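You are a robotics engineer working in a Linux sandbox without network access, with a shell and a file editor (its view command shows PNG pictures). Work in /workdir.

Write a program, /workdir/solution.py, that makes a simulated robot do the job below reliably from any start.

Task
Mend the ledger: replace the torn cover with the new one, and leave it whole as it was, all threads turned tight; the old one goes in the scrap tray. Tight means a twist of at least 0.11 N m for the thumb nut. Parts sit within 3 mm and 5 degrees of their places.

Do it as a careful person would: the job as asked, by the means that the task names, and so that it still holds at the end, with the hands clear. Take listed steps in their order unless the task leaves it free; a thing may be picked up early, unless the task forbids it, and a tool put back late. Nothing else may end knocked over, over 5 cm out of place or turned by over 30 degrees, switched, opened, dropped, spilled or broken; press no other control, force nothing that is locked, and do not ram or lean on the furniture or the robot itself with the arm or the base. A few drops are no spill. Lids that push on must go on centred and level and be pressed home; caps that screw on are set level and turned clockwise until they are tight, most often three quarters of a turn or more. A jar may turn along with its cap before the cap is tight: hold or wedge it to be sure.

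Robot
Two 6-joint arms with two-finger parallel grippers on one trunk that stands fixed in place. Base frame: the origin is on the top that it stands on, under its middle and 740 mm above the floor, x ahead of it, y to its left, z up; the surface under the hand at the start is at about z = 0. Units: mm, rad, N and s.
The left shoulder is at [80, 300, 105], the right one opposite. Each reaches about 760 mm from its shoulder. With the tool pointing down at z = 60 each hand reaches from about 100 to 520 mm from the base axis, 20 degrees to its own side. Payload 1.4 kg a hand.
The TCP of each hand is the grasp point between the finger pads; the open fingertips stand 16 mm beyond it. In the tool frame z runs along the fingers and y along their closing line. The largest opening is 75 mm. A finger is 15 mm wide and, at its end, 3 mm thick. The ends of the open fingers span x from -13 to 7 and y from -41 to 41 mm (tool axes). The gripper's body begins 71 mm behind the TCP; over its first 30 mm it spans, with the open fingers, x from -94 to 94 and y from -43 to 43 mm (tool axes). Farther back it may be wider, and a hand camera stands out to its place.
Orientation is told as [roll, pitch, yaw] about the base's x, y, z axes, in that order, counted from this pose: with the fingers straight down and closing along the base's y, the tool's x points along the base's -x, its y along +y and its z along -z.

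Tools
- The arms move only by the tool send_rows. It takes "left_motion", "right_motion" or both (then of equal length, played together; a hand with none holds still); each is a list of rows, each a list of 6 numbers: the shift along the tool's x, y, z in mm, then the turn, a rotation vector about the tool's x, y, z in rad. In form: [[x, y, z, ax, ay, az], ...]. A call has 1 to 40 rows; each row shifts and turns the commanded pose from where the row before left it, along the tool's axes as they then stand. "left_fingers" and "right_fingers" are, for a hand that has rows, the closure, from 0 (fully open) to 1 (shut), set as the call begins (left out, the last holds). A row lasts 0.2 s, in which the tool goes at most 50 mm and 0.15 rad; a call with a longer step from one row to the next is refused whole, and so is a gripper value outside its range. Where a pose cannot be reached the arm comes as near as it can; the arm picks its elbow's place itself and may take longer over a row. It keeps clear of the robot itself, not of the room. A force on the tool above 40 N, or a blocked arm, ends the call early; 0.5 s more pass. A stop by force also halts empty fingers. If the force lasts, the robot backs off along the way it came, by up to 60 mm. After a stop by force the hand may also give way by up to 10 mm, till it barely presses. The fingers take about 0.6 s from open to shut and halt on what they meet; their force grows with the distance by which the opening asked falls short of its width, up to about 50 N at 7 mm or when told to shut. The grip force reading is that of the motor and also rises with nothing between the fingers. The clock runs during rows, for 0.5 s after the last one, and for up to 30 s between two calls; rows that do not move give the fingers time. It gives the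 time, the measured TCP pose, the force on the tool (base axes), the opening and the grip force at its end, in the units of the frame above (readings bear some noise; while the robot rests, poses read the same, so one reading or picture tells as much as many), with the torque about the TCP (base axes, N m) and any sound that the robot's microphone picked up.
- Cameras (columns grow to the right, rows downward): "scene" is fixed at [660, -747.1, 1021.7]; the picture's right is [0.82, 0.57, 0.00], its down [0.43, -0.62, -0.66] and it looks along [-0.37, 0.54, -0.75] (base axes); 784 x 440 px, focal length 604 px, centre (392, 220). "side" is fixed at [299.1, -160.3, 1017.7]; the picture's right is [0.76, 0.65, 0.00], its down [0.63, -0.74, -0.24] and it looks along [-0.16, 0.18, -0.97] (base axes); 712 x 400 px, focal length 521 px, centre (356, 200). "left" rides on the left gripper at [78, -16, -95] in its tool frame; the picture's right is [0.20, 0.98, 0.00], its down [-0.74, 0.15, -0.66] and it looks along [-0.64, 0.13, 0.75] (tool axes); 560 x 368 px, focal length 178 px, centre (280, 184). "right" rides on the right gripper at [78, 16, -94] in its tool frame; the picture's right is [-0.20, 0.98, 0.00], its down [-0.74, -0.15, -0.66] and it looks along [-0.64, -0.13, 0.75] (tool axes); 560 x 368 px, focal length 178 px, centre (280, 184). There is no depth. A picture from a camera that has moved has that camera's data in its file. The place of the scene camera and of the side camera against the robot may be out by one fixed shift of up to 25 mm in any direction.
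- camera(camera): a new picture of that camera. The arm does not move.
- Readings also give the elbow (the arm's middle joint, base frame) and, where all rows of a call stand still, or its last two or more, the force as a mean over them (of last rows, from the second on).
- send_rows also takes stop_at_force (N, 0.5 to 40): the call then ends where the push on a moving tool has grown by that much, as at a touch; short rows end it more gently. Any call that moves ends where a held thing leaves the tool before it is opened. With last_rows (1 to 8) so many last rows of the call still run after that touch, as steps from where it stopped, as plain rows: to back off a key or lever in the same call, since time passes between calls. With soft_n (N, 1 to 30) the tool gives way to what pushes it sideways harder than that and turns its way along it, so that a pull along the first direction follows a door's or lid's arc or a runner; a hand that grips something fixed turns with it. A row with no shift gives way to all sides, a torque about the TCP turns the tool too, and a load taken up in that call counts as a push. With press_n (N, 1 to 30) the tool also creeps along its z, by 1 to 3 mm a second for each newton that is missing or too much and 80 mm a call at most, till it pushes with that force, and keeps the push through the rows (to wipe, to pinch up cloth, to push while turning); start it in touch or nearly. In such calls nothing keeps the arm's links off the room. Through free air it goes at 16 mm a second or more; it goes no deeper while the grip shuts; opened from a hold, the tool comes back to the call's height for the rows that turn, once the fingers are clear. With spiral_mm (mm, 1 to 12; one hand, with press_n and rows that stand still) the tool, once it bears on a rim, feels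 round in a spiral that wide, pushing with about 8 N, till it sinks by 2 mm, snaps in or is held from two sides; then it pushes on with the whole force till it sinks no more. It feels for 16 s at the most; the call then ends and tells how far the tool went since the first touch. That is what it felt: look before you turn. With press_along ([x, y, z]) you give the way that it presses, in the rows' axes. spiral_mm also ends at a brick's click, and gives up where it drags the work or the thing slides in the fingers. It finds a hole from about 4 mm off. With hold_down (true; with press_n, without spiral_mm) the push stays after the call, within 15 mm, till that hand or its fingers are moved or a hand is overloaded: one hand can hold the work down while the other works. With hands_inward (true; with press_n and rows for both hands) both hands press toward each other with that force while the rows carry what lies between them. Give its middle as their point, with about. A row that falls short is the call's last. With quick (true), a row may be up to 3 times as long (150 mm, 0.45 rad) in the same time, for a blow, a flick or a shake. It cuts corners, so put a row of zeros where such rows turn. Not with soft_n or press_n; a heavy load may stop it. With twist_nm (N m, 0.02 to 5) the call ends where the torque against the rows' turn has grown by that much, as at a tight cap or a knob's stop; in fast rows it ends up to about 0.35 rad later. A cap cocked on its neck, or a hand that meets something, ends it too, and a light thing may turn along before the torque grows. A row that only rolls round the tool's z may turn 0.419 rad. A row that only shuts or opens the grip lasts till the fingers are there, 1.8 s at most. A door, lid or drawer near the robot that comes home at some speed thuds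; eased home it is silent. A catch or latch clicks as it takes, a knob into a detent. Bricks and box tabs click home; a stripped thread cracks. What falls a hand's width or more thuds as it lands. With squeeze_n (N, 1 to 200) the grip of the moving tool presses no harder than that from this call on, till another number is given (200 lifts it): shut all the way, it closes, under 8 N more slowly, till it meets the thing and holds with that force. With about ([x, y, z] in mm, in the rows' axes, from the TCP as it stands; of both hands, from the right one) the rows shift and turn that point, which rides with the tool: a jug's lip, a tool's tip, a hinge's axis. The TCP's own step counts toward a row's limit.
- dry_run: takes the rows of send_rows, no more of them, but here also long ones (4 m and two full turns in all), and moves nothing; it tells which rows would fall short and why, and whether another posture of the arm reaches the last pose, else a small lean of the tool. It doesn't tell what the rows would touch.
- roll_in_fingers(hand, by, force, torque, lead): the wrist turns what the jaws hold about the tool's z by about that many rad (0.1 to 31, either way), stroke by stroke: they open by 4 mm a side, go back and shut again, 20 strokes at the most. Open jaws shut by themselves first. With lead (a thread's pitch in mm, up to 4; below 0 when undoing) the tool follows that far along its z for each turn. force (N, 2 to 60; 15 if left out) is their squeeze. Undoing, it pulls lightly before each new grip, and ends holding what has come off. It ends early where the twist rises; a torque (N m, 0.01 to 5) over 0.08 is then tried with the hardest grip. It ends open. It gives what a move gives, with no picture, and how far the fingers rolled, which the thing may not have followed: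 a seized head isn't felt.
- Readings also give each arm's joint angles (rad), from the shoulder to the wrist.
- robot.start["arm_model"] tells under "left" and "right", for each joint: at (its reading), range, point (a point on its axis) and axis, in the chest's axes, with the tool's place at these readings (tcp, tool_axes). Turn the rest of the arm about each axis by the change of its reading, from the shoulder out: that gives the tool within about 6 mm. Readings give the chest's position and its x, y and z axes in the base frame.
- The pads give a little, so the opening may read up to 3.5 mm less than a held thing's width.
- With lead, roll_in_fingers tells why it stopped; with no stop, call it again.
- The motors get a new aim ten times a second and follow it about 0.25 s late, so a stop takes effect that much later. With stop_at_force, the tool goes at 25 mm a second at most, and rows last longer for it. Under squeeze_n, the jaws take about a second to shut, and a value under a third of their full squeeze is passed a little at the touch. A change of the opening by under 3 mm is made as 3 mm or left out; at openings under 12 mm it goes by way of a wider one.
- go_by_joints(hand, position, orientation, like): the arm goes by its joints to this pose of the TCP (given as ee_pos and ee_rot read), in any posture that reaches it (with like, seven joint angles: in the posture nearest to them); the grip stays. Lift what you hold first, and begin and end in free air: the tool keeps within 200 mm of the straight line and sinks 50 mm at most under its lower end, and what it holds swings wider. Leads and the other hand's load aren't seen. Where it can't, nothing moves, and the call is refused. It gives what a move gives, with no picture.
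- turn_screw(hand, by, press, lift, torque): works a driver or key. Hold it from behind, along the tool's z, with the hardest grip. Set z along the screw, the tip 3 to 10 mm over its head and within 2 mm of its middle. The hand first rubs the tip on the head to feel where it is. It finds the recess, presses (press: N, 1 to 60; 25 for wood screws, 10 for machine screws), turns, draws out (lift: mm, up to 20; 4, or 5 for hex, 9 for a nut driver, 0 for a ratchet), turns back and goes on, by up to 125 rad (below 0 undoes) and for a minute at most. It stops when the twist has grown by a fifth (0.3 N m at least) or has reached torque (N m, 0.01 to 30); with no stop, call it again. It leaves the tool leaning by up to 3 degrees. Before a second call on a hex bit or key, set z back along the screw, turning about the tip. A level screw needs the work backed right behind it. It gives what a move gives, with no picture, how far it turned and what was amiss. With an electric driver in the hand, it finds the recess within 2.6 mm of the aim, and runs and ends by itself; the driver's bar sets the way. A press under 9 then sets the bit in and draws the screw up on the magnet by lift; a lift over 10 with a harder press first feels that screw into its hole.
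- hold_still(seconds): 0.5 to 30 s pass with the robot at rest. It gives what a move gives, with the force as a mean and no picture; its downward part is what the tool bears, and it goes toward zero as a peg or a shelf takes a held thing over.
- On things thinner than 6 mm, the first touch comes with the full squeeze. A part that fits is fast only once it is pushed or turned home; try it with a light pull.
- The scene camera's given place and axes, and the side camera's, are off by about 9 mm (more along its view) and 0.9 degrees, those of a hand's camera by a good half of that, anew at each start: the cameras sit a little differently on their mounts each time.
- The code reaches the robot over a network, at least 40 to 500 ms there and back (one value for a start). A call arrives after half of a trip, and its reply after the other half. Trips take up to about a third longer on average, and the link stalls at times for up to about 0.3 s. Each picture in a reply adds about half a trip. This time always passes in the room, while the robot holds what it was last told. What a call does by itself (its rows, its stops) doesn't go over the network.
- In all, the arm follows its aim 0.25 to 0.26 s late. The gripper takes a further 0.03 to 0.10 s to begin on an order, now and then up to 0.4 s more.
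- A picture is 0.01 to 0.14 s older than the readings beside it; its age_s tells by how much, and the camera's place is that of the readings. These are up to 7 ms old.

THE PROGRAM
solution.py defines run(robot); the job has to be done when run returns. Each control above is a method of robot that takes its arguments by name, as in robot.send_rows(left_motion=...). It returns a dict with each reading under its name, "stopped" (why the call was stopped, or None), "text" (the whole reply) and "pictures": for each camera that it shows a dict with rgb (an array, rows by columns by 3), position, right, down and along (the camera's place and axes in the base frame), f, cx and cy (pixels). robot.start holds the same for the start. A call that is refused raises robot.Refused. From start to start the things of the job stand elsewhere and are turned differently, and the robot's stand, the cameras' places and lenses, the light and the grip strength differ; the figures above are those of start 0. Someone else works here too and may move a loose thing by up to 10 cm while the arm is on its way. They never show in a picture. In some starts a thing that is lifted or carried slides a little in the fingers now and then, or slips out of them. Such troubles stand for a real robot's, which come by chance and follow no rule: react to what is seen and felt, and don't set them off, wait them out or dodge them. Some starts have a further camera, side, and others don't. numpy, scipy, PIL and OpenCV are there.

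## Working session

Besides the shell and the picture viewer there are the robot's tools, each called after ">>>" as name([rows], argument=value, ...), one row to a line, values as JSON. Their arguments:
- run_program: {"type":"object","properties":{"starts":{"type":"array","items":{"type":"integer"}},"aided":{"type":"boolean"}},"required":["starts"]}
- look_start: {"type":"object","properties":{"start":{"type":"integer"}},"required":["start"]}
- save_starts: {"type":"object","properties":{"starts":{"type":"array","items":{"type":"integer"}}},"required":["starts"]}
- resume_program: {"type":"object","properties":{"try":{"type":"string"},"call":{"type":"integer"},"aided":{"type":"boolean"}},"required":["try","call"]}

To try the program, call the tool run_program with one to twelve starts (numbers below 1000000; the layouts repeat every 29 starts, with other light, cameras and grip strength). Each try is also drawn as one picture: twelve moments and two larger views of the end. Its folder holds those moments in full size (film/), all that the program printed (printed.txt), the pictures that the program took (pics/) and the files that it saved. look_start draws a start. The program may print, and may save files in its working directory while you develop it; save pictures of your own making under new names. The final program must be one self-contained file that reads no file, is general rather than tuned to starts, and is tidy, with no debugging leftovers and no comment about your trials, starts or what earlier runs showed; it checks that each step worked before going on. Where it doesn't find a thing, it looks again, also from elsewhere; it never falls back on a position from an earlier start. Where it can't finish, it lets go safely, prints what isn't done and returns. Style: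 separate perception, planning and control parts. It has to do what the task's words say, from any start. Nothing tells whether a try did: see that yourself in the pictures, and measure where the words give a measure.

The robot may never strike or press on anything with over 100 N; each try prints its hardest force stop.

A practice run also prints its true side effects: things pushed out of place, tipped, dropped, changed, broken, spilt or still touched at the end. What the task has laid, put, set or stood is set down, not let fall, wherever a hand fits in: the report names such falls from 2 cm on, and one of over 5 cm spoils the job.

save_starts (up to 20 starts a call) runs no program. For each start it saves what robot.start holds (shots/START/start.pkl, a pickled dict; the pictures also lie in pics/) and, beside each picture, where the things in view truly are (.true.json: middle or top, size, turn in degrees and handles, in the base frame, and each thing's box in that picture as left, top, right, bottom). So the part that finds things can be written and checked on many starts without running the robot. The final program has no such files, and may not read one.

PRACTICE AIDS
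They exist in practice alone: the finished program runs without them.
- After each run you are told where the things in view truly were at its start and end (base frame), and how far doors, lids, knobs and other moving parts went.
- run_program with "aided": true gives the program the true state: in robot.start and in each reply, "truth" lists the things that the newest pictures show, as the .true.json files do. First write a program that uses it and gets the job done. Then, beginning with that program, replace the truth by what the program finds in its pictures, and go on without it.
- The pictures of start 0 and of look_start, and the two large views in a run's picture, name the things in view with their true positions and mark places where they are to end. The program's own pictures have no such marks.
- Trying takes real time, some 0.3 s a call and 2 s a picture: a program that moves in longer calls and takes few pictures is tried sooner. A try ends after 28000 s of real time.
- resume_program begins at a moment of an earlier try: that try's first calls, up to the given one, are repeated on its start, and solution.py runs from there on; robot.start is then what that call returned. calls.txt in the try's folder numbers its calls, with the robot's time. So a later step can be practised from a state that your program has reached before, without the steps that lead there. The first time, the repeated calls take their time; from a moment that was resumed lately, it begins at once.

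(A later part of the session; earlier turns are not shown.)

```bash
cd /workdir && cat src/c_things.py && cat dev/lib.py dev/show.py && ls runs/067_start1038/pics | head -60
```

```text
# =====================================================================================
# What the things look like. Each has its origin under its middle. A cover and the ledger
# have x toward the spine.
# =====================================================================================

BOOK_HALF = np.array([82.5, 112.5])     # the ledger's and the covers'
BOARD_HEIGHT = 3.0
BAR_EDGE, BAR_HEIGHT = 56.0, 12.0       # the stiff bar along a cover's spine
BAR_MIDDLE = (BAR_EDGE + BOOK_HALF[0]) / 2
POSTS = np.array([[69.3, 70.0, 0.0], [69.3, -70.0, 0.0]])
PAGES_HEIGHT, POST_HEIGHT = 27.0, 46.0
HOLE_RADIUS = 3.6
NUT_RADIUS, NUT_HEIGHT = 12.0, 13.0
NUT_SEAT = PAGES_HEIGHT + BAR_HEIGHT    # the height of a tight nut's underside
NUT_FREE = POST_HEIGHT - 1              # that of a nut at the top of its thread
THREAD_LEAD = 1 / (2 * np.pi)           # mm a rad
TRAY_HALF, TRAY_HEIGHT, TRAY_FLOOR = np.array([102.5, 132.5]), 28.0, 4.0
FINGER_REACH = 16.0                     # from the TCP to the fingertips
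FULL_OPENING = 75.0
PLATE_HALF, PLATE_HEIGHT = np.array([36.0, 100.0]), 4.0     # the plate that an arm stands on

GREEN, BLUE, SLATE = np.array([[85, 110, 80], [60, 85, 140], [70, 75, 105]], float)
BROWN, UMBER = np.array([[125, 85, 58], [105, 72, 60]], float)
BRASS, PAPER = np.array([[215, 170, 80], [215, 205, 180]], float)
GOLDEN = np.array([1, 0.1, -1])         # how brass differs from all that may be behind it

# Each tint's chroma, and how far a pixel may differ: in hue, or, for the greys, in chroma.
TINTS = {"green": ((-0.13, -0.22), 0.5), "blue": ((-0.25, 0.43), 0.35), "brown": ((0.26, -0.27), 0.3),
         "brass": ((0.24, -0.68), 0.22), "grey": ((0.04, -0.05), 0.09), "white": ((0.03, -0.07), 0.12)}


@dataclass(eq=False)
class Thing:
    """A thing of the job: how it is told in a picture, its solid parts, and where it is."""
    name: str
    outline: "Outline"
    tint: str                   # the colour of its face
    half: np.ndarray            # half the size of its face
    face: float                 # the height of its face
    solids: list                # boxes, each as its lowest and highest corner
    least_edges: int            # a sighting has to match so many
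    level: float = 0.0          # the height of what it lies on
    pose: np.ndarray = None     # None while it is not found, is covered or is in a hand
    refuge: np.ndarray = None   # where a cover can be put back if it does not get to its goal
    landmark: int = None
    on_ledger: bool = False     # a cover that sits on the posts
    astray: bool = False        # it has fallen, and may lie at any height and slant
    is_upright: bool = True     # a nut with its hole downward
    is_on_side: bool = False    # a nut that lies with its hole toward its x

    def boxes(self, pose):
        """The corners of each of its solids when it has this pose."""
        return [apply(pose, box_corners(*solid)) for solid in self.solids]

    def underside(self):
        counts = np.ceil(self.half / 8).astype(int) + 1
        return np.array([(x, y, 0) for x in np.linspace(-1, 1, counts[0]) * self.half[0]
                         for y in np.linspace(-1, 1, counts[1]) * self.half[1]])


def make_cover(torn):
    name, tint = ("torn cover", "brown") if torn else ("new cover", "blue")
    cover = Thing(name, None, tint, BOOK_HALF, BOARD_HEIGHT, [], 40)
    dress_cover(cover)
    return cover


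def dress_cover(cover, nut_heights=None):
    """Gives the cover the looks that it has by itself, or on the posts with nuts at these heights."""
    x, y = BOOK_HALF
    cover.on_ledger = nut_heights is not None
    cover.outline = cover_outline(cover.tint == "brown", cover.on_ledger)
    cover.solids = [((-x, -y, 0), (x, y, BOARD_HEIGHT)), ((BAR_EDGE, -y, 0), (x, y, BAR_HEIGHT))]
    for index, post in enumerate(POSTS):
        if not cover.on_ledger:
            cover.outline.ring(post + (0, 0, BAR_HEIGHT), HOLE_RADIUS, -SLATE, count=10)
        elif nut_heights[index] is None:
            cover.solids.append((post - (4, 4, 0), post + (4, 4, POST_HEIGHT - PAGES_HEIGHT)))
        else:
            r, top = NUT_RADIUS, nut_heights[index] + NUT_HEIGHT - PAGES_HEIGHT
            cover.solids.append((post - (r, r, 0), post + (r, r, top)))
            draw_nut(cover.outline, post + (0, 0, top - NUT_HEIGHT), 16)
            cover.outline.blocks.append((post - (r - 1, r - 1, 0), post + (r - 1, r - 1, top - 1)))


def make_ledger():
    x, y = BOOK_HALF
    posts = [(post - (4, 4, 0), post + (4, 4, POST_HEIGHT)) for post in POSTS]
    return Thing("ledger", ledger_outline(), "white", BOOK_HALF - 3, PAGES_HEIGHT,
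                 [((-x, -y, 0), (x, y, PAGES_HEIGHT))] + posts, 20)


def make_nut():
    nut = Thing("thumb nut", None, "brass", np.full(2, NUT_RADIUS - 2), 0.0, [], 0)
    dress_nut(nut, is_on_side=False)
    return nut


def dress_nut(nut, is_on_side):
    """Gives the nut the looks that it has on one of its faces, or on its side."""
    r = NUT_RADIUS
    nut.is_on_side, nut.is_upright = is_on_side, nut.is_upright and not is_on_side
    nut.outline = nut_band_outline() if is_on_side else nut_outline()
    nut.face, nut.least_edges = (1.5 * r, 18) if is_on_side else (NUT_HEIGHT, 10)
    nut.solids = [((-r, -r, 0), (r, r, 2 * r if is_on_side else NUT_HEIGHT))]


def make_tray():
    (x, y), wall, z = TRAY_HALF, 4.0, TRAY_HEIGHT
    solids = [((-x, -y, 0), (x, y, TRAY_FLOOR)), ((-x, -y, 0), (wall - x, y, z)),
              ((x - wall, -y, 0), (x, y, z)), ((-x, -y, 0), (x, wall - y, z)),
              ((-x, y - wall, 0), (x, y, z))]
    return Thing("scrap tray", tray_outline(), "grey", TRAY_HALF, z / 2, solids, 24)


def robot_solids(feet):
    """The corners of the robot's parts that stand on the table, up to where a carried thing may meet them."""
    column = box_corners((-42, -42, 0), (42, 42, 75))
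    plate = box_corners((*-PLATE_HALF, 0), (*PLATE_HALF, PLATE_HEIGHT))
    return [column] + [foot + solid for foot in feet for solid in (plate, column)]


def box_corners(low, high):
    return np.array(list(itertools.product(*zip(low, high))), float)


def side_gaps(corners, points):
    """How far each point is beside the box that has these corners; below 0 if it is over or under it."""
    sides = (corners[[4, 2]] - corners[0])[:, :2]
    lengths = np.linalg.norm(sides, axis=1)
    return (np.abs((points - corners.mean(0))[..., :2] @ sides.T) / lengths - lengths / 2).max(-1)


def cover_outline(torn, on_ledger):
    """A cover's gilt border, its label, its rim and its bar, and the pages under a torn corner."""
    face, bar = (BROWN, UMBER) if torn else (BLUE, SLATE)
    (x, y), z, top = BOOK_HALF, BOARD_HEIGHT, BAR_HEIGHT
    outline = Outline()
    fore, back, side, shaded = -74.0, 47.5, 103.2, 0.75 * GREEN
    border = dict(contrast=BRASS - face, ridge=True)
    outline.line((fore, -18 if torn else 3 - side, z), (fore, side - 3, z), (1, 0, 0), **border)
    outline.line((back, 3 - side, z), (back, side - 3, z), (-1, 0, 0), **border)
    outline.line((fore + 3, side, z), (back - 3, side, z), (0, -1, 0), **border)
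    outline.line((-6 if torn else fore + 3, -side, z), (back - 3, -side, z), (0, 1, 0), **border)
    for way, label_end in ((1, -55.25), (-1, 28.75)):
        outline.line((-53, 9.4 * way, z), (27, 9.4 * way, z), (0, -way, 0), PAPER - face)
        outline.line((label_end, -7, z), (label_end, 7, z), (way, 0, 0), PAPER - face, step=4)
        far_side = dict(inward=(0, -way, 0), facing=(0, -way, 0))
        corner = -8.0 if torn and way < 0 else 2 - x
        outline.line((corner, y * way, z), (BAR_EDGE - 2, y * way, z), contrast=face - shaded, **far_side)
        outline.line((BAR_EDGE + 3, y * way, top), (x - 3, y * way, top), contrast=bar - shaded,
                     **far_side)
    outline.line((-x, -16 if torn else 2 - y, z), (-x, y - 2, z), (1, 0, 0), face - shaded, facing=(1, 0, 0))
    if torn and on_ledger:
        outline.line((-x, 2 - y, z), (-x, -24, z), (1, 0, 0), PAPER - GREEN, facing=(1, 0, 0))
        outline.line((2 - x, -y, z), (-16, -y, z), (0, 1, 0), PAPER - GREEN, facing=(0, 1, 0))
    outline.line((x, 2 - y, top), (x, y - 2, top), (-1, 0, 0), bar - shaded, facing=(-1, 0, 0))
    outline.line((BAR_EDGE, 2 - y, top), (BAR_EDGE, y - 2, top), (1, 0, 0), bar, facing=(-1, 0, 0))
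    outline.blocks.append(((BAR_EDGE, -y, 0), (x, y, top)))
    return outline


def ledger_outline():
    """The ledger without its front cover: the top page and the posts."""
    fore, back, side, z = -79.9, 81.3, 108.8, PAGES_HEIGHT
    outline = Outline()
    for way, x in ((1, fore), (-1, back)):
        outline.line((x, 2 - side, z), (x, side - 2, z), (way, 0, 0), PAPER - GREEN)
        outline.line((fore + 2, side * way, z), (back - 2, side * way, z), (0, -way, 0), PAPER - GREEN)
    radius, contrast = 2.65, GOLDEN - (0, 0.3, 0)
    for post in POSTS:
        outline.flanks(post + (0, 0, z + 2), post + (0, 0, z + 17), radius, contrast, count=5)
        outline.ring(post + (0, 0, POST_HEIGHT - 1), radius, contrast, half=-1)
    return outline


def nut_outline():
    outline = Outline()
    draw_nut(outline, np.zeros(3), 24)
    return outline


def held_nut_outline():
    """With the rim of its underside as well, a close look tells how a nut leans."""
    outline = nut_outline()
    outline.ring(np.array([0, 0, 0.4]), NUT_RADIUS + 0.1, GOLDEN, 24, half=1)
    return outline


def nut_band_outline():
    """The bright, knurled band of a nut that lies on its side."""
    outline, centre = Outline(), np.array([0, 0, NUT_RADIUS])
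    half = np.array([NUT_HEIGHT / 2 - 0.2, 0, 0])
    for angle, way in itertools.product(np.arange(20) * np.pi / 10, (1, -1)):
        outward = np.roll(heading(angle), 1)
        outline.add(centre + (NUT_RADIUS + 0.2) * outward + way * half, np.cross((2.4, 0, 0), outward),
                    -way * half, BRASS - GREEN, facing=outward)
    outline.flanks(centre - 0.8 * half, centre + 0.8 * half, NUT_RADIUS + 0.2, BRASS - GREEN, count=3)
    return outline


def draw_nut(outline, foot, count):
    """The rim of a nut's top: brighter than its own side, and more golden than anything behind it."""
    for half, contrast in ((1, BRASS - GREEN), (-1, GOLDEN)):
        outline.ring(foot + (0, 0, NUT_HEIGHT - 0.7), NUT_RADIUS + 0.1, contrast, count, half)


def tray_outline():
    """The outer edge of the tray's rim, where it stands out from the table by being less green."""
    (x, y), z = TRAY_HALF - 0.3, TRAY_HEIGHT - 0.5
    outline = Outline()
    for way in (1, -1):
        for start, end, inward in (((x * way, 12 - y, z), (x * way, y - 12, z), (-way, 0, 0)),
                                   ((12 - x, y * way, z), (x - 12, y * way, z), (0, -way, 0))):
            outline.line(start, end, inward, (1, -1.85, 1), facing=np.add(inward, (0, 0, -0.1)))
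    return outline


def fingers_outline(side):
    """The open fingers as the hand's own camera sees them, in the tool's axes."""
    z = np.array([11.55, 3.55, -4.45, -12.45, -24.45, -38.45])
    front = np.array([5.9, 6.1, 6.4, 6.9, 8.0, 8.7])
    nearer = ([-12.1, -19.15, -23.45, -27.6, -33.9, -41.5], [41.15, 42.45, 43.7, 44.75, 48.6, 53.85])
    farther = ([-10.7, -17.75, -23.55, -29.15, -37.7, -47.8], [40.95, 42.2, 43.3, 44.2, 47.75, 52.75])
    dark = dict(contrast=(-1, -1, -1), facing=(1, 0, -1))
    outline = Outline()
    for way, (rear, outer) in zip((-1, 1) if side == "left" else (1, -1), (nearer, farther)):
        inner_edge = np.c_[rear, np.full(6, 38.5 * way), z]
        outer_edge = np.c_[front, np.multiply(outer, way), z]
        for edge, inward in ((inner_edge, (1, way, 0)), (outer_edge, (-1, -way, 0))):
            for start, end in zip(edge, edge[1:]):
                outline.line(start, end, inward, step=np.linalg.norm(end - start) / 3, **dark)
        outline.add((6.85, 39.3 * way, 13.55), (0, 1.5, 0), (0, 0, -1), **dark)
    return outline


def hand_bodies(opening):
    """Convex bodies that cover the fingers and the gripper, in the tool's axes."""
    sections = (((8, 16), (-13, 16), 3.5), ((8, -12), (-31, -12), 7.5), ((11, -40), (-50, -40), 18),
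                ((15, -68), (-66, -68), 33))
    bodies = [box_corners((-94, -47, -120), (24, 47, -62))]
    for way, pair in itertools.product((1, -1), zip(sections, sections[1:])):
        bodies.append(np.array([(x, way * (opening / 2 + y), z) for front, rear, thick in pair
                                for (x, z), y in ((front, 0), (front, thick), (rear, 0))]))
    return bodies


def hand_points(opening):
    """The points of the fingers and of the gripper's body that may meet something below."""
    body = list(itertools.product(np.linspace(-94, 94, 9), (-43, 0, 43), [-68]))
    return np.vstack(hand_bodies(opening)[1:] + [body])


def pitched_hand_points(opening):
    """The same for a pitched hand, whose body comes so low that it may meet a thin wall."""
    body = list(itertools.product(np.linspace(-94, 94, 39), np.linspace(-43, 43, 19), [-68]))
    back = list(itertools.product((-94, 100), np.linspace(-50, 50, 21), (-120, -100)))
    fingers = np.vstack(hand_bodies(opening)[1:])
    return np.vstack([fingers[fingers[:, 2] < 0], body, back])
import sys,pickle,glob,json,time
sys.path.insert(0,'/workdir/dev')
for f in sorted(glob.glob('/workdir/src/*.py')): exec(compile(open(f).read(),f,'exec'))
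from mont import mont
np.set_printoptions(suppress=True,precision=2,linewidth=200)
def rp(reply,side):
    pose=np.eye(4);pose[:3,:3]=Rotation.from_euler('xyz',reply[side+'_ee_rot']).as_matrix();pose[:3,3]=reply[side+'_ee_pos'];return pose@POINT_DOWN
def misses(o,pic,X):
    e=o.seen_from(pic,X);n,pl,s=edge_candidates(pic,e,X,3);m=pl-(pic.project(apply(X,e.points))*n).sum(1)[:,None]
    b=np.minimum(s,.3)*np.exp(-.5*(m/.7)**2);b/=b.sum(1,keepdims=True)+.03
    return e,n,(b*m).sum(1)/(b.sum(1)+1e-9),b.sum(1)
def draw(o,pic,X,S=2,gamma=.8,crop=None):
    im=cv2.resize((255*(np.clip(pic.rgb,0,255)/255)**gamma).astype(np.uint8)[:,:,::-1].copy(),None,fx=S,fy=S,interpolation=cv2.INTER_CUBIC)
    if len(o.seen_from(pic,X).points):
        e,n,m,w=misses(o,pic,X)
        for p,w in zip(pic.project(apply(X,e.points)),w): cv2.circle(im,tuple(int(v) for v in((p+.5)*S-.5)*8),10,(0,255,0) if w>.4 else (0,0,255),-1,cv2.LINE_AA,3)
    cs,_=cv2.findContours(cv2.resize(pic.hidden,None,fx=S,fy=S,interpolation=0),1,1);cv2.drawContours(im,cs,-1,(255,0,255),1)
    if crop: im=im[int(crop[1]*S):int(crop[3]*S),int(crop[0]*S):int(crop[2]*S)]
    return im
def true_pose(t): return flat_pose(t['centre'][0],t['centre'][1],t['foot_top_z'][0],np.radians(t['yaw']))
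def load(run): return pickle.load(open(glob.glob(f'/workdir/runs/{run}*/log.pkl')[0],'rb'))
def angles_of(chain,r,h): return chain.solve(read_pose(r,h),np.array(r[h+'_joint angles'])[Chain.JOINTS])
def start_cal(st):
    ch={h:Chain(st,h) for h in('left','right')};cal=Calibration(st,ch)
    for h in ch:
        f=fit_outline(fingers_outline(h),Picture(st['pictures'][h]),inverse(cal.mount(h)),[4.5,2.7,4.5]+[.005]*3);cal.add(h,None,f)
    return ch,cal
def hand_pic(cal,d,last,h):
    p=Picture(d);q=angles_of(cal.chains[h],last,h);p.pose=cal.tool(h,q)@cal.mount(h)
    for b in hand_bodies(last[h+'_gripper_width']): p.hide(apply(inverse(cal.mount(h)),b))
    return p,q
BACKLASH=np.radians([.12,.03,0.001,0.001,.045,.05])
def walk(L):
    """Yields (index, hand, picture data, last reading, angles less slack, reply) for hand pictures."""
    ch={h:Chain(L[0][2],h) for h in('left','right')};sl={h:np.zeros(6) for h in ch};q={}
    for i,(name,k,r) in enumerate(L):
        if 'left_ee_pos' in r:
            last=r
            for h in ch:
                n=angles_of(ch[h],r,h);sl[h]=np.clip(sl[h]+n-q.get(h,n),-BACKLASH,BACKLASH);q[h]=n
        if name=='camera' and k['camera'] in ch: h=k['camera'];yield i,h,r['pictures'][h],last,q[h]-sl[h],r
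def hand_pic(cal,d,last,h,q):
    p=Picture(d);p.pose=cal.tool(h,q)@cal.mount(h)
    for b in hand_bodies(last[h+'_gripper_width']): p.hide(apply(inverse(cal.mount(h)),b))
    return p
def job_at(run,call=None):
    """A Job-like object restored from a snapshot."""
    import types
    d=glob.glob(f'/workdir/runs/{run}')[0];S=pickle.load(open(d+'/snap.pkl','rb'));s=S[call] if call is not None else S[max(S)]
    st=pickle.load(open(d+'/start.pkl','rb'))
    j=Job(types.SimpleNamespace(start=st));w=j.world;vars(j.calibration).update(s['cal']);w.green=s['table'];w.lain|=s['lain'];w.nut_heights=s['heights'];vars(j).update(s['job'])
    for h,a in j.arms.items(): vars(a).update(s['arms'][h])
    for t,v in zip([w.torn,w.new,w.ledger,w.tray]+w.nuts,s['things']): vars(t).update(v)
    for c in(w.torn,w.new): dress_cover(c,w.nut_heights if c.on_ledger else None)
    for n in w.nuts: dress_nut(n,n.is_on_side)
    return j
def P(T): return 'None' if T is None else '(%.1f %.1f %.1f y%.1f)'%(*T[:3,3],np.degrees(yaw_of(T) if T[2,2]>0 else tool_yaw(T)))
def tilt_of(pose): return float(np.arccos(min(1.0,abs(pose[2,2]))))
"""show.py DIR call[:k] ... draws the fits made on those calls (best, or k-th)."""
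from lib import *
def fits_of(d):
    d=glob.glob(f'/workdir/runs/{d}*')[0] if d!='rp' else '/workdir/dev/rp'
    return pickle.load(open(d+'/log.pkl','rb')),pickle.load(open(d+'/fits.pkl','rb'))
def rebuild(L,f):
    p=Picture(list(L[f['call']][2]['pictures'].values())[0]);p.hidden=np.unpackbits(f['hidden']).reshape(p.hidden.shape);p.pose=f['cam']
    o=Outline();o.pieces=[0]*len(f['edges']['points']);o.blocks=f['blocks'];o.__dict__['edges']=Edges(**f['edges']);return o,p
if __name__=='__main__':
    L,F=fits_of(sys.argv[1]);ims=[];lab=[];zoom=float(os.environ.get('Z',1)) if (os:=__import__('os')) else 1
    for a in sys.argv[2:]:
        c,*k=a.split(':');fs=[f for f in F if f['call']==int(c)]
        if not fs: im=np.asarray(list(L[int(c)][2]['pictures'].values())[0]['rgb'])[:,:,::-1].copy();ims.append(im[:250] if im.shape[1]==560 else cv2.resize(im,(445,250)));lab.append(a);continue
        f=fs[int(k[0])] if k else max(fs,key=lambda f:f['matched']*f['share']);o,p=rebuild(L,f)
        crop=(0,0,560,250) if zoom==1 else (280-280/zoom,max(0,120-125/zoom),280+280/zoom,max(0,120-125/zoom)+250/zoom)
        ims.append(draw(o,p,f['pose'],zoom*1.0,.9,crop));lab.append(f"{a} {f['matched']}/{f['share']:.2f}")
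    mont(ims,'/workdir/view/m.png',3 if len(ims)>4 else 2,1,lab)
110_left.json
110_left.png
112_left.json
112_left.png
115_left.json
115_left.png
120_left.json
120_left.png
122_left.json
122_left.png
124_left.json
124_left.png
129_left.json
129_left.png
131_left.json
131_left.png
134_left.json
134_left.png
142_left.json
142_left.png
144_left.json
144_left.png
148_left.json
148_left.png
157_left.json
157_left.png
159_left.json
159_left.png
161_left.json
161_left.png
165_left.json
165_left.png
167_left.json
167_left.png
171_left.json
171_left.png
173_left.json
173_left.png
175_side.json
175_side.png
178_left.json
178_left.png
180_left.json
180_left.png
182_left.json
182_left.png
184_left.json
184_left.png
188_left.json
188_left.png
192_left.json
192_left.png
196_left.json
196_left.png
199_left.json
199_left.png
207_left.json
207_left.png
209_left.json
209_left.png
```

```bash
cd /workdir/dev && Z=2 python show.py 067_start1038 2 5:0 70:0 74 77:0 77 80 87:0 89
```

```text
(no output)
```

View /workdir/view/m.png

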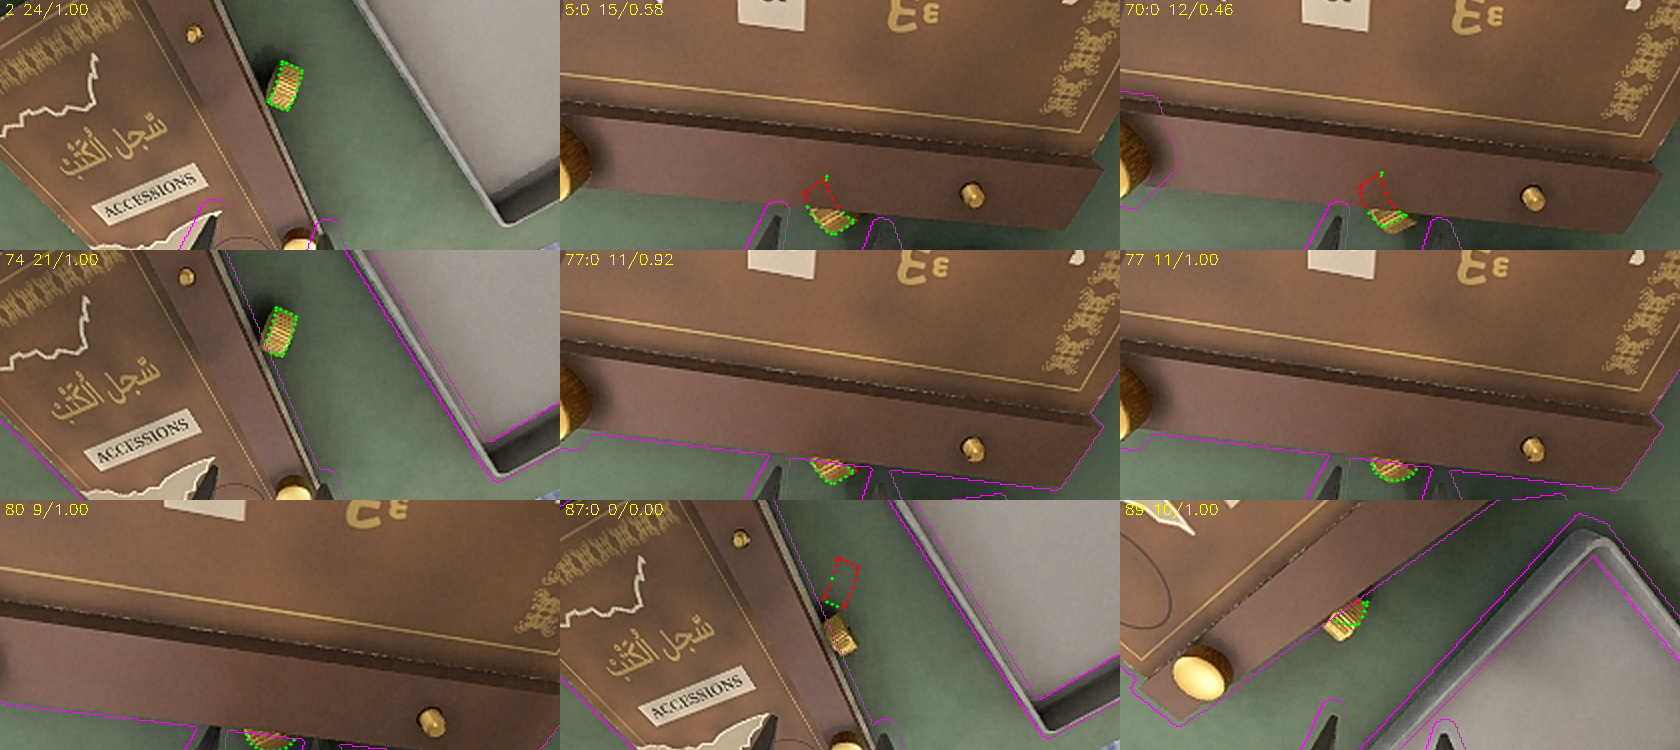

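```bash
cd /workdir && cat src/h_planning.py
```

```text
# =====================================================================================
# Planning
# =====================================================================================

HOVER = 82.0                # a TCP height at which the fingers pass over all things of the job
CLEARANCE = 11.0            # between a carried thing and what is under it
CARRY_LIMIT = 80.0          # nothing is carried higher
NUT_GRIP = FINGER_REACH + 1.5   # the TCP over a gripped nut's underside
NUT_OPENING, BAR_OPENING = 40.0, 46.0
TIP_FROM_FACE, TIP_FROM_SIDE = 1.25, 0.8    # so far a nut is turned before it falls on by itself
BAR_GRIPS = [down_pose((BAR_MIDDLE, 0, BOARD_HEIGHT + FINGER_REACH + 0.5), yaw)
             for yaw in (-np.pi / 2, np.pi / 2)]


class Reach:
    """What one arm can do, by its joints' limits and by what stands round its foot.

    Its ease at a pose is the way left to the nearest limit in rad; 200 mm of room count as one rad.
    """

    RADIUS = 535.0                              # from its foot, with the fingers down
    ELBOW_LIMIT, HAND_LIMIT = -65.0, -10.0      # the least x of each
    BODY = np.array([(x, y * way, -68) for x, y in ((-94, 22), (-20, 47), (20, 47)) for way in (1, -1)])
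    TIPS = np.array([(0, 27, FINGER_REACH), (0, -27, FINGER_REACH)])
    STRICT, LENIENT = 0.015, -0.025             # the least ease in plans, and in carrying them out

    def __init__(self, side, calibration):
        self.side, self.calibration, self.chain = side, calibration, calibration.chains[side]
        self.outward = 1 if side == "left" else -1
        self.body = np.vstack([self.BODY, (94, -16 * self.outward, -68)])      # with its camera

    @property
    def home(self):
        return self.around(0.25, 230, 162)

    def room(self, angles):
        """How much nearer the arm may come to the pole, to its own foot or to the wall."""
        def gap(points, half):
            return np.linalg.norm(np.maximum(np.abs(points) - half, 0), axis=-1).min()

        tool, _, points = self.chain.links(angles)
        elbow, wrist = points[2], points[4]
        body, tips = (apply(tool, part) - self.chain.foot for part in (self.body, self.TIPS))
        to_pole = (gap(inverse(tool)[:2, :2] @ -tool[:2, 3], (94, 35)) - 22, gap(wrist[:2], 0) - 92,
                   gap(elbow[:2] + np.outer((0.3, 0.5, 0.7, 0.85), (wrist - elbow)[:2]), 0) - 50)
        to_foot = gap(body, (0, 0, 84)) - 73, gap(tips, (*PLATE_HALF, 20)) - 26
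        to_wall = elbow[0] - self.ELBOW_LIMIT, (tool[0, 3] - self.HAND_LIMIT) / 4
        return min(to_pole + to_foot + to_wall)

    def ease_of(self, angles):
        return -1.0 if angles is None else min(self.chain.margin(angles), self.room(angles) / 200)

    def ease(self, *poses):
        return min(self.ease_of(self.calibration.angles(self.side, pose)) for pose in poses)

    def angles(self, pose, least_ease=STRICT):
        angles = self.calibration.angles(self.side, pose)
        return angles if self.ease_of(angles) > least_ease else None

    def turn_between(self, first, last):
        """How far the hand turns, within its wrist's range, from one pose to the other; or None."""
        ends = [self.calibration.angles(self.side, pose) for pose in (first, last)]
        if any(angles is None for angles in ends):
            return None
        turn = (ends[1] - ends[0])[[0, 5]] @ np.sign(self.chain.axes[[0, 5], 2])
        return turn + wrap(tool_yaw(last) - tool_yaw(first) - turn)

    def bearing(self, point):
        return float(np.arctan2(point[1] - self.chain.foot[1], point[0] - self.chain.foot[0]))

    def range_to(self, point):
        return float(np.linalg.norm(point - self.chain.foot))

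    def around(self, swing, radius, z, roll=0.0):
        """A tool pose by the arm's own frame, whatever the calibration: swing counts outward."""
        swing *= self.outward
        pose = down_pose(self.chain.foot + radius * heading(swing) + (0, 0, z), swing + roll)
        return self.calibration.tool(self.side, self.chain.solve(pose))


def survey_poses(reach):
    """High poses from which the hand's camera sees all of this arm's side of the table."""
    stops = ((0.0, 300, 0.0), (-0.6, 300, 0.0), (-1.0, 290, 0.0), (-1.05, 270, 1.3), (-0.3, 190, 0.0))
    for swing, radius, roll in stops:
        yield reach.around(swing, radius, 158, roll * reach.outward)


def viewing_poses(reach, point, terrain):
    """Varied poses from which the hand's camera looks down on a point, as near to it as can be."""
    bearing, hand = reach.bearing(point), hand_points(FULL_OPENING)
    for roll, z in ((0.0, 135), (1.4, 105), (0.6, 150), (-1.4, 95), (-0.6, 125)):
        for short in (0, 30, 60, 90, 120, 160):
            place = point * (1, 1, 0) + 30 * heading(bearing + roll) - short * heading(bearing)
            pose = down_pose(place + (0, 0, z), bearing + roll)
            if terrain.headroom(apply(pose, hand)) > 12 and reach.angles(pose, 0.03) is not None:
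                yield pose
                break


def joint_path(reach, first, last):
    """Tool poses along the straight way of the joints, none lower than its lower end."""
    count = int(np.ceil(max(np.abs(last - first).max() / 0.07, 1)))
    poses = [reach.calibration.tool(reach.side, first + (last - first) * k / count)
             for k in range(count + 1)]
    floor = min(poses[0][2, 3], poses[-1][2, 3])
    return [shift(z=max(0, floor - pose[2, 3])) @ pose for pose in poses[1:]]


def route(reach, start_angles, goal, terrain, opening):
    """A way for the empty hand to the goal: straight if that is clear, else over the top; or None."""
    def is_clear(pose):
        angles = reach.calibration.angles(reach.side, pose)
        return (angles is not None and reach.chain.margin(angles) > -0.1 and reach.room(angles) > least_room
                and terrain.headroom(apply(pose, points)) > 4)

    goal_angles = reach.angles(goal, reach.LENIENT)
    if goal_angles is None:
        return None
    ends = [reach.calibration.tool(reach.side, start_angles), goal]
    points, least_room = hand_points(opening), min(0, reach.room(start_angles)) - 10
    for detour, z in itertools.product(([], [reach.angles(reach.home)]), (0, HOVER + 15, 125, 150)):
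        stops = [start_angles, highest_over(reach, ends[0], z), *detour, highest_over(reach, goal, z),
                 goal_angles]
        stops = [stop for stop in stops if stop is not None]
        poses = [pose for pair in zip(stops, stops[1:]) for pose in joint_path(reach, *pair)]
        between = [pose for pose in poses if all(np.hypot(*(pose - end)[:2, 3]) > 12 for end in ends)]
        if all(map(is_clear, between)):
            return poses
    return None


def highest_over(reach, pose, z, least_ease=0.0):
    """Joint angles with the tool raised toward this height as far as it goes, or None."""
    for height in np.arange(z, pose[2, 3], -6):
        angles = reach.angles(shift(z=height - pose[2, 3]) @ pose, least_ease)
        if angles is not None:
            return angles
    return None


def hover_over(reach, grip):
    """The pose from which the hand comes down to a grip."""
    angles = highest_over(reach, shift(z=24) @ grip, HOVER)
    return shift(z=24) @ grip if angles is None else reach.calibration.tool(reach.side, angles)


def can_get_to(reach, grip, terrain):
    return route(reach, reach.angles(reach.home), hover_over(reach, grip), terrain, FULL_OPENING) is not None


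def carry_path(reach, thing, hold, start, goal, terrain, least_ease=Reach.STRICT):
    """Tool poses that take a held thing low over the table from above start to above goal, or None."""
    under, hand, grip = thing.underside(), hand_points(30), inverse(hold)
    terrain = terrain.cleared([apply(end, under) for end in (start, goal)], CARRY_LIMIT - CLEARANCE)
    turn = reach.turn_between(start @ grip, goal @ grip)
    for flats in [] if turn is None else level_ways(start, goal, turn):
        heights = np.array([CLEARANCE - terrain.headroom(apply(flat, under)) for flat in flats])
        if heights.max() > CARRY_LIMIT:
            continue
        heights = np.maximum(heights, [2 - terrain.headroom(apply(flat @ grip, hand)) for flat in flats])
        heights[[0, -1]] = np.maximum(heights[[0, -1]], (start[2, 3], goal[2, 3]))
        heights = ndimage.maximum_filter1d(heights, 3)
        poses = [shift(z=z) @ flat @ grip for z, flat in zip(heights, flats)]
        if is_smooth(reach, poses, least_ease):
            return poses
    return None


def level_ways(start, goal, turn):
    """Rows of poses from start to goal, short ones first: each by one point, turning all along or there."""
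    first, last = start[:2, 3], goal[:2, 3]
    sidesteps = ((0, 0), (45, 0), (90, 0), (-45, 0), (0, 60), (0, -60))
    points = [point + step for point in ((first + last) / 2, first, last) for step in sidesteps]
    legs = [np.linalg.norm([point - first, last - point], axis=1) + 1 for point in points]
    for point, (before, after) in sorted(zip(points, legs), key=lambda way: round(way[1].sum())):
        for shares in ([before / (before + after)] * 2, [0, 1])[:2 if abs(turn) > 0.1 else 1]:
            keys = np.c_[[first, point, point, last], yaw_of(start) + turn * np.r_[0, shares, 1]]
            marks = np.r_[0, np.linalg.norm(np.diff(keys, axis=0) * (1, 1, 150), axis=1).cumsum()]
            steps = np.linspace(0, marks[-1], int(marks[-1] / 12) + 3)
            rows = np.array([np.interp(steps, marks, column) for column in keys.T]).T
            yield [flat_pose(x, y, 0, yaw) for x, y, yaw in rows]


def is_smooth(reach, poses, least_ease):
    """Whether the arm can pass through these poses without a joint meeting its limit."""
    last = None
    for pose in poses:
        angles = reach.angles(pose, least_ease)
        if angles is None or (last is not None and np.abs(angles - last).max() > 1):
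            return False
        last = angles
    return True


def peek_pose(cover, goal, grip, terrain):
    """Where a held cover leaves the camera a view of the spine's side of its goal."""
    toward_camera = np.sign(grip[1, 0])
    poses = [goal @ shift(-40, along * toward_camera) for along in (12, 0, -12, 25, -25, 45, -45)]
    under, least_headroom = cover.underside(), goal[2, 3] + CLEARANCE - CARRY_LIMIT
    return next((pose for pose in poses if terrain.headroom(apply(pose, under)) > least_headroom), goal)


def rubbing_strokes(count):
    """The ends (x, y, yaw) of a few strokes across a middle, in other directions at each count."""
    k = 6 * count + np.arange(6)
    angles = k * (np.pi + 0.5) + 0.35 * np.sin(2 * k)
    return np.r_[np.c_[7 * np.cos(angles), 7 * np.sin(angles), 0.02 * np.sin(1.7 * k)], np.zeros((1, 3))]


@dataclass
class Move:
    side: str
    grip: np.ndarray        # the tool in the cover's axes
    goal: np.ndarray
    is_last: bool


def ease_at(reach, grip, pose):
    """The arm's ease in taking up or putting down a thing that has this pose."""
    return min(0.2, reach.ease(pose @ grip, shift(z=30) @ pose @ grip))


def has_room(tool, terrain):
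    return terrain.headroom(apply(tool, hand_points(BAR_OPENING))) > -2


def plan_cover_move(reaches, cover, goals, terrain, least_ease):
    """A move of the cover to one of the goals, or to a place from which a second move gets it there."""
    def peek(goal, grip):
        return peek_pose(cover, goal, grip, terrain)

    def ease_at_goal(reach, grip, goal):
        lifted = flattened(goal, POST_HEIGHT + CLEARANCE + 3)
        return min(0.2, reach.ease(goal @ grip, lifted @ grip, peek(lifted, grip) @ grip))

    def has_path(reach, grip, start, goal):
        ease = min(least_ease, ease_at(reach, grip, start) - 0.01)
        return carry_path(reach, cover, inverse(grip), start, goal, terrain, ease) is not None

    ways = list(itertools.product(reaches, BAR_GRIPS))
    is_low = cover.level < 1 and not cover.astray
    firsts = [(ease_at(*way, cover.pose), way) for way in ways
              if not is_low or has_room(cover.pose @ way[1], terrain.tight(1))]
    firsts = [(ease, way) for ease, way in firsts
              if ease > Reach.LENIENT and can_get_to(way[0], cover.pose @ way[1], terrain)]
    lasts = [(ease_at_goal(*way, goal), way, goal) for way in ways for goal in goals]
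    lasts = [last for last in lasts if last[0] > least_ease + 0.02]

    direct = [(min(first, last) - 0.02 * abs(wrap(yaw_of(goal) - yaw_of(cover.pose))), way, goal)
              for first, way in firsts for last, other, goal in lasts if other is way]
    for _, (reach, grip), goal in sorted(direct, key=lambda option: -option[0]):
        if has_path(reach, grip, cover.pose, peek(goal, grip)):
            return Move(reach.side, grip, goal, True)

    def is_within_reach(spot):
        bar = apply(spot, (BAR_MIDDLE, 0, 0))
        return all(any(way[0].range_to(bar) < Reach.RADIUS for _, way, *_ in choices)
                   for choices in (firsts, lasts))

    options = []
    for room, spot in [spot for spot in free_spots(cover, terrain) if is_within_reach(spot[1])][:800]:
        eases = {id(way): ease_at(*way, spot) if has_room(spot @ way[1], terrain) else -1
                 for way in {id(option[1]): option[1] for option in firsts + lasts}.values()}
        for (first, way), (last, other, goal) in itertools.product(firsts, lasts):
            ease = min(eases[id(way)], eases[id(other)])
            if ease > least_ease + 0.035:
                merit = ease + (first + last) / 2 + min(room, 45) / 300 - distance(spot, cover.pose) / 5000
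                options.append((merit, way, spot, other, goal))
    for _, way, spot, (reach, grip), goal in sorted(options, key=lambda option: -option[0])[:150]:
        if (has_path(*way, cover.pose, spot) and has_path(reach, grip, spot, peek(goal, grip))
                and can_get_to(reach, spot @ grip, terrain)):
            return Move(way[0].side, way[1], spot, False)
    return None


def plan_slide(reaches, cover, terrain):
    """A slide by the fingertips, over bare table, to where a hand can take the cover's bar; or None."""
    def merit(goal):
        way = np.vstack([apply(blend(cover.pose, goal, share), under) for share in (0.3, 0.6, 1)])
        if terrain.tight().headroom(way) < -PLATE_HEIGHT or not all(map(terrain.is_open, way)):
            return -1
        eases = [ease_at(reach, grip, goal) for reach in reaches for grip in BAR_GRIPS
                 if has_room(goal @ grip, terrain)]
        room = terrain.elbow_room(apply(goal, under))
        return max(eases, default=-1) + min(room, 25) / 250 - distance(goal, cover.pose) / 1500

    if cover.pose[2, 3] > 2.5:
        return None
    under = cover.underside()
    goals = [shift(*length * heading(k * np.pi / 8)) @ flattened(cover.pose, 0)
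             for length in (25, 45, 70, 100) for k in range(16)]
    goal = max(goals, key=merit)
    places = [(x, y, BOARD_HEIGHT + FINGER_REACH) for x, y in ((15, 0), (15, 50), (15, -50), (-35, 30))]
    reaches = sorted(reaches, key=lambda reach: reach.range_to(goal[:3, 3]))
    for reach, place, roll in itertools.product(reaches, places, (0, 0.7, -0.7, 1.4, -1.4)):
        grip = down_pose(place, reach.bearing(goal[:3, 3]) + roll - yaw_of(goal))
        if (all(ease_at(reach, grip, end) > Reach.STRICT and has_room(end @ grip, terrain)
                for end in (cover.pose, goal)) and can_get_to(reach, cover.pose @ grip, terrain)):
            return Move(reach.side, grip, goal, False) if merit(goal) > 0 else None
    return None


def free_spots(cover, terrain, least_room=14):
    """Poses at which the cover lies on bare table, in mixed order, each with the room round it."""
    under, spots = cover.underside(), []
    for x, y in terrain.plan.places[::3, ::3][terrain.room[::3, ::3] > BOOK_HALF[0] + least_room - 4]:
        for yaw in np.radians(range(0, 360, 12)):
            spot = flat_pose(x, y, 0, yaw)
            room = terrain.elbow_room(apply(spot, under))
            if room >= least_room:
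                spots.append((room, spot))
    return [spots[k] for k in np.random.default_rng(0).permutation(len(spots))]


@dataclass
class Sweep:
    """The yaws between which a hand can turn a nut, and the yaw with the best view of the cover."""
    side: str
    low: float
    high: float
    view: float


def plan_sweep(reaches, cover, post, terrain):
    """The sweep of the hand that has the most room at this post, or None."""
    centre, points = apply(cover.pose, POSTS[post]), hand_points(40)
    body = points[points[:, 2] < -50]

    def free_yaws(reach):
        def is_free(yaw):
            low, high = (down_pose((*centre[:2], z), yaw) for z in (55, HOVER))
            return reach.ease(low, high) > 0.04 and terrain.headroom(apply(low, body)) > 0

        yaws = reach.bearing(centre) + np.linspace(-2.0, 2.0, 41)
        runs = [list(run) for free, run in itertools.groupby(yaws, is_free) if free]
        return max(runs, key=len, default=[])

    choices = {reach.side: free_yaws(reach) for reach in reaches}
    side = max(choices, key=lambda side: min(30, len(choices[side])) * (1.35 if side == "left" else 1))
    yaws = choices[side]
    if len(yaws) < 5:
        return None
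    view = max(yaws, key=lambda yaw: heading(yaw) @ (centre - cover.pose[:3, 3]))
    return Sweep(side, yaws[0], yaws[-1], view)


def nut_rest(reach, nut, hold, start, terrain, keep_from, suits):
    """A pose on bare table for a held nut: one that suits, is near and roomy, and away from a point."""
    def away_from(point, enough=np.inf):
        return np.minimum(np.linalg.norm(places - point[:2], axis=1), enough)

    places = terrain.plan.places[::2, ::2].reshape(-1, 2)
    room = terrain.room[::2, ::2].ravel()
    from_robot = np.minimum(away_from(np.zeros(2), 190), away_from(reach.chain.foot))
    merit = 4 * np.minimum(room, 60) + 3 * from_robot + away_from(keep_from, 380) - away_from(start[:3, 3])
    for index in np.argsort(-merit):
        tools = nut_grips(reach, shift(*places[index]), terrain) if room[index] >= 28 else []
        for tool in itertools.islice(tools, None if nut.is_on_side else 1):
            goal = flattened(tool @ hold, 0)
            if suits(goal) and carry_path(reach, nut, hold, start, goal, terrain, Reach.LENIENT):
                return goal
    return None


def nut_grips(reach, pose, terrain, least_ease=0.12, least_room=13, is_on_side=False, offsets=((0, 0),)):
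    """Tool poses at which the hand can take a nut that has this pose, the best first."""
    foot = pose[:3, 3]
    if reach.range_to(foot) > Reach.RADIUS:
        return
    yaws = reach.bearing(foot) + np.array(sorted(np.linspace(-2.0, 2.0, 29), key=abs))
    if is_on_side:
        skews = sorted(np.linspace(-0.72, 0.72, 11), key=abs)
        yaws = [yaw_of(pose) + skew + k * np.pi / 2 for skew in skews for k in range(4)]
    for offset, yaw in itertools.product(offsets, yaws):
        grip = down_pose(foot + (0, 0, NUT_GRIP), yaw) @ shift(*offset)
        if (finger_room(grip, terrain) > least_room
                and reach.ease(grip, shift(z=45 - foot[2] / 2) @ grip) > least_ease):
            yield grip


def finger_room(tool, terrain):
    """How far the fingers round a nut are from the side of anything, even if the arm droops."""
    hand = hand_points(NUT_OPENING)
    hand[hand[:, 2] < 0, 2] += 4
    return terrain.clearance(apply(tool, np.vstack([hand, hand * (0, 1, 1)])))


def plan_nut_pick(reaches, nut, terrain):
    """The first of these arms that can take the nut, and its grip; off the middle if room is short."""
    choices = ((8, [(0, 0)]), (0.5, [(0, 0), (-4, 0), (0, 5), (0, -5), (-3, 4), (-3, -4)]))
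    for (room, offsets), ease, reach in itertools.product(choices, (0.05, Reach.LENIENT), reaches):
        grips = nut_grips(reach, nut.pose, terrain, ease, room, nut.is_on_side, offsets)
        for grip in sorted(grips, key=lambda grip: -min(finger_room(grip, terrain), room + 5)):
            if can_get_to(reach, grip, terrain):
                return reach.side, grip
    return None, None


def pitched_grip(centre, yaw, pitch):
    """The tool, pitched about its closing line, with a nut's centre just within the tips of its pads."""
    return down_pose(centre, yaw) @ make_pose(turn=(0, pitch, 0)) @ shift(7, 0, 2 - FINGER_REACH)


def plan_tipping(reach, pose, is_on_side, terrain, least_room):
    """The hand's yaw and its first and last pitch to tip a nut that has this pose; or None.

    A nut that stands on a face is tipped onto its side; one on its side, onto its hole.
    """
    foot = pose[:3, 3]
    if reach.range_to(foot) > Reach.RADIUS or terrain.elbow_room(foot) < 20:
        return None
    hand = pitched_hand_points(NUT_OPENING)
    if is_on_side:
        centre, middles = foot + (0, 0, NUT_RADIUS), (0, -0.15, 0.15, -0.3)
        ways = [(yaw_of(pose), TIP_FROM_SIDE), (yaw_of(pose) + np.pi, -TIP_FROM_SIDE)]
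    else:
        centre, middles = foot + (0, 0, NUT_HEIGHT / 2), (0, 0.06, -0.06)
        ways = [(reach.bearing(foot) + roll, -TIP_FROM_FACE)
                for roll in sorted(np.linspace(-1.6, 1.6, 17), key=lambda roll: abs(abs(roll) - 1.3))]
    for middle, (yaw, turn) in itertools.product(middles, ways):
        pitches = middle + turn * np.linspace(-0.5, 0.5, 5)
        poses = [pitched_grip(centre, yaw, pitch) for pitch in pitches]
        if (terrain.headroom(np.vstack([apply(tool, hand) for tool in poses])) > least_room
                and reach.ease(*poses, shift(z=26) @ poses[0]) > least_room / 100):
            return yaw, pitches[0], pitches[-1]
    return None
```

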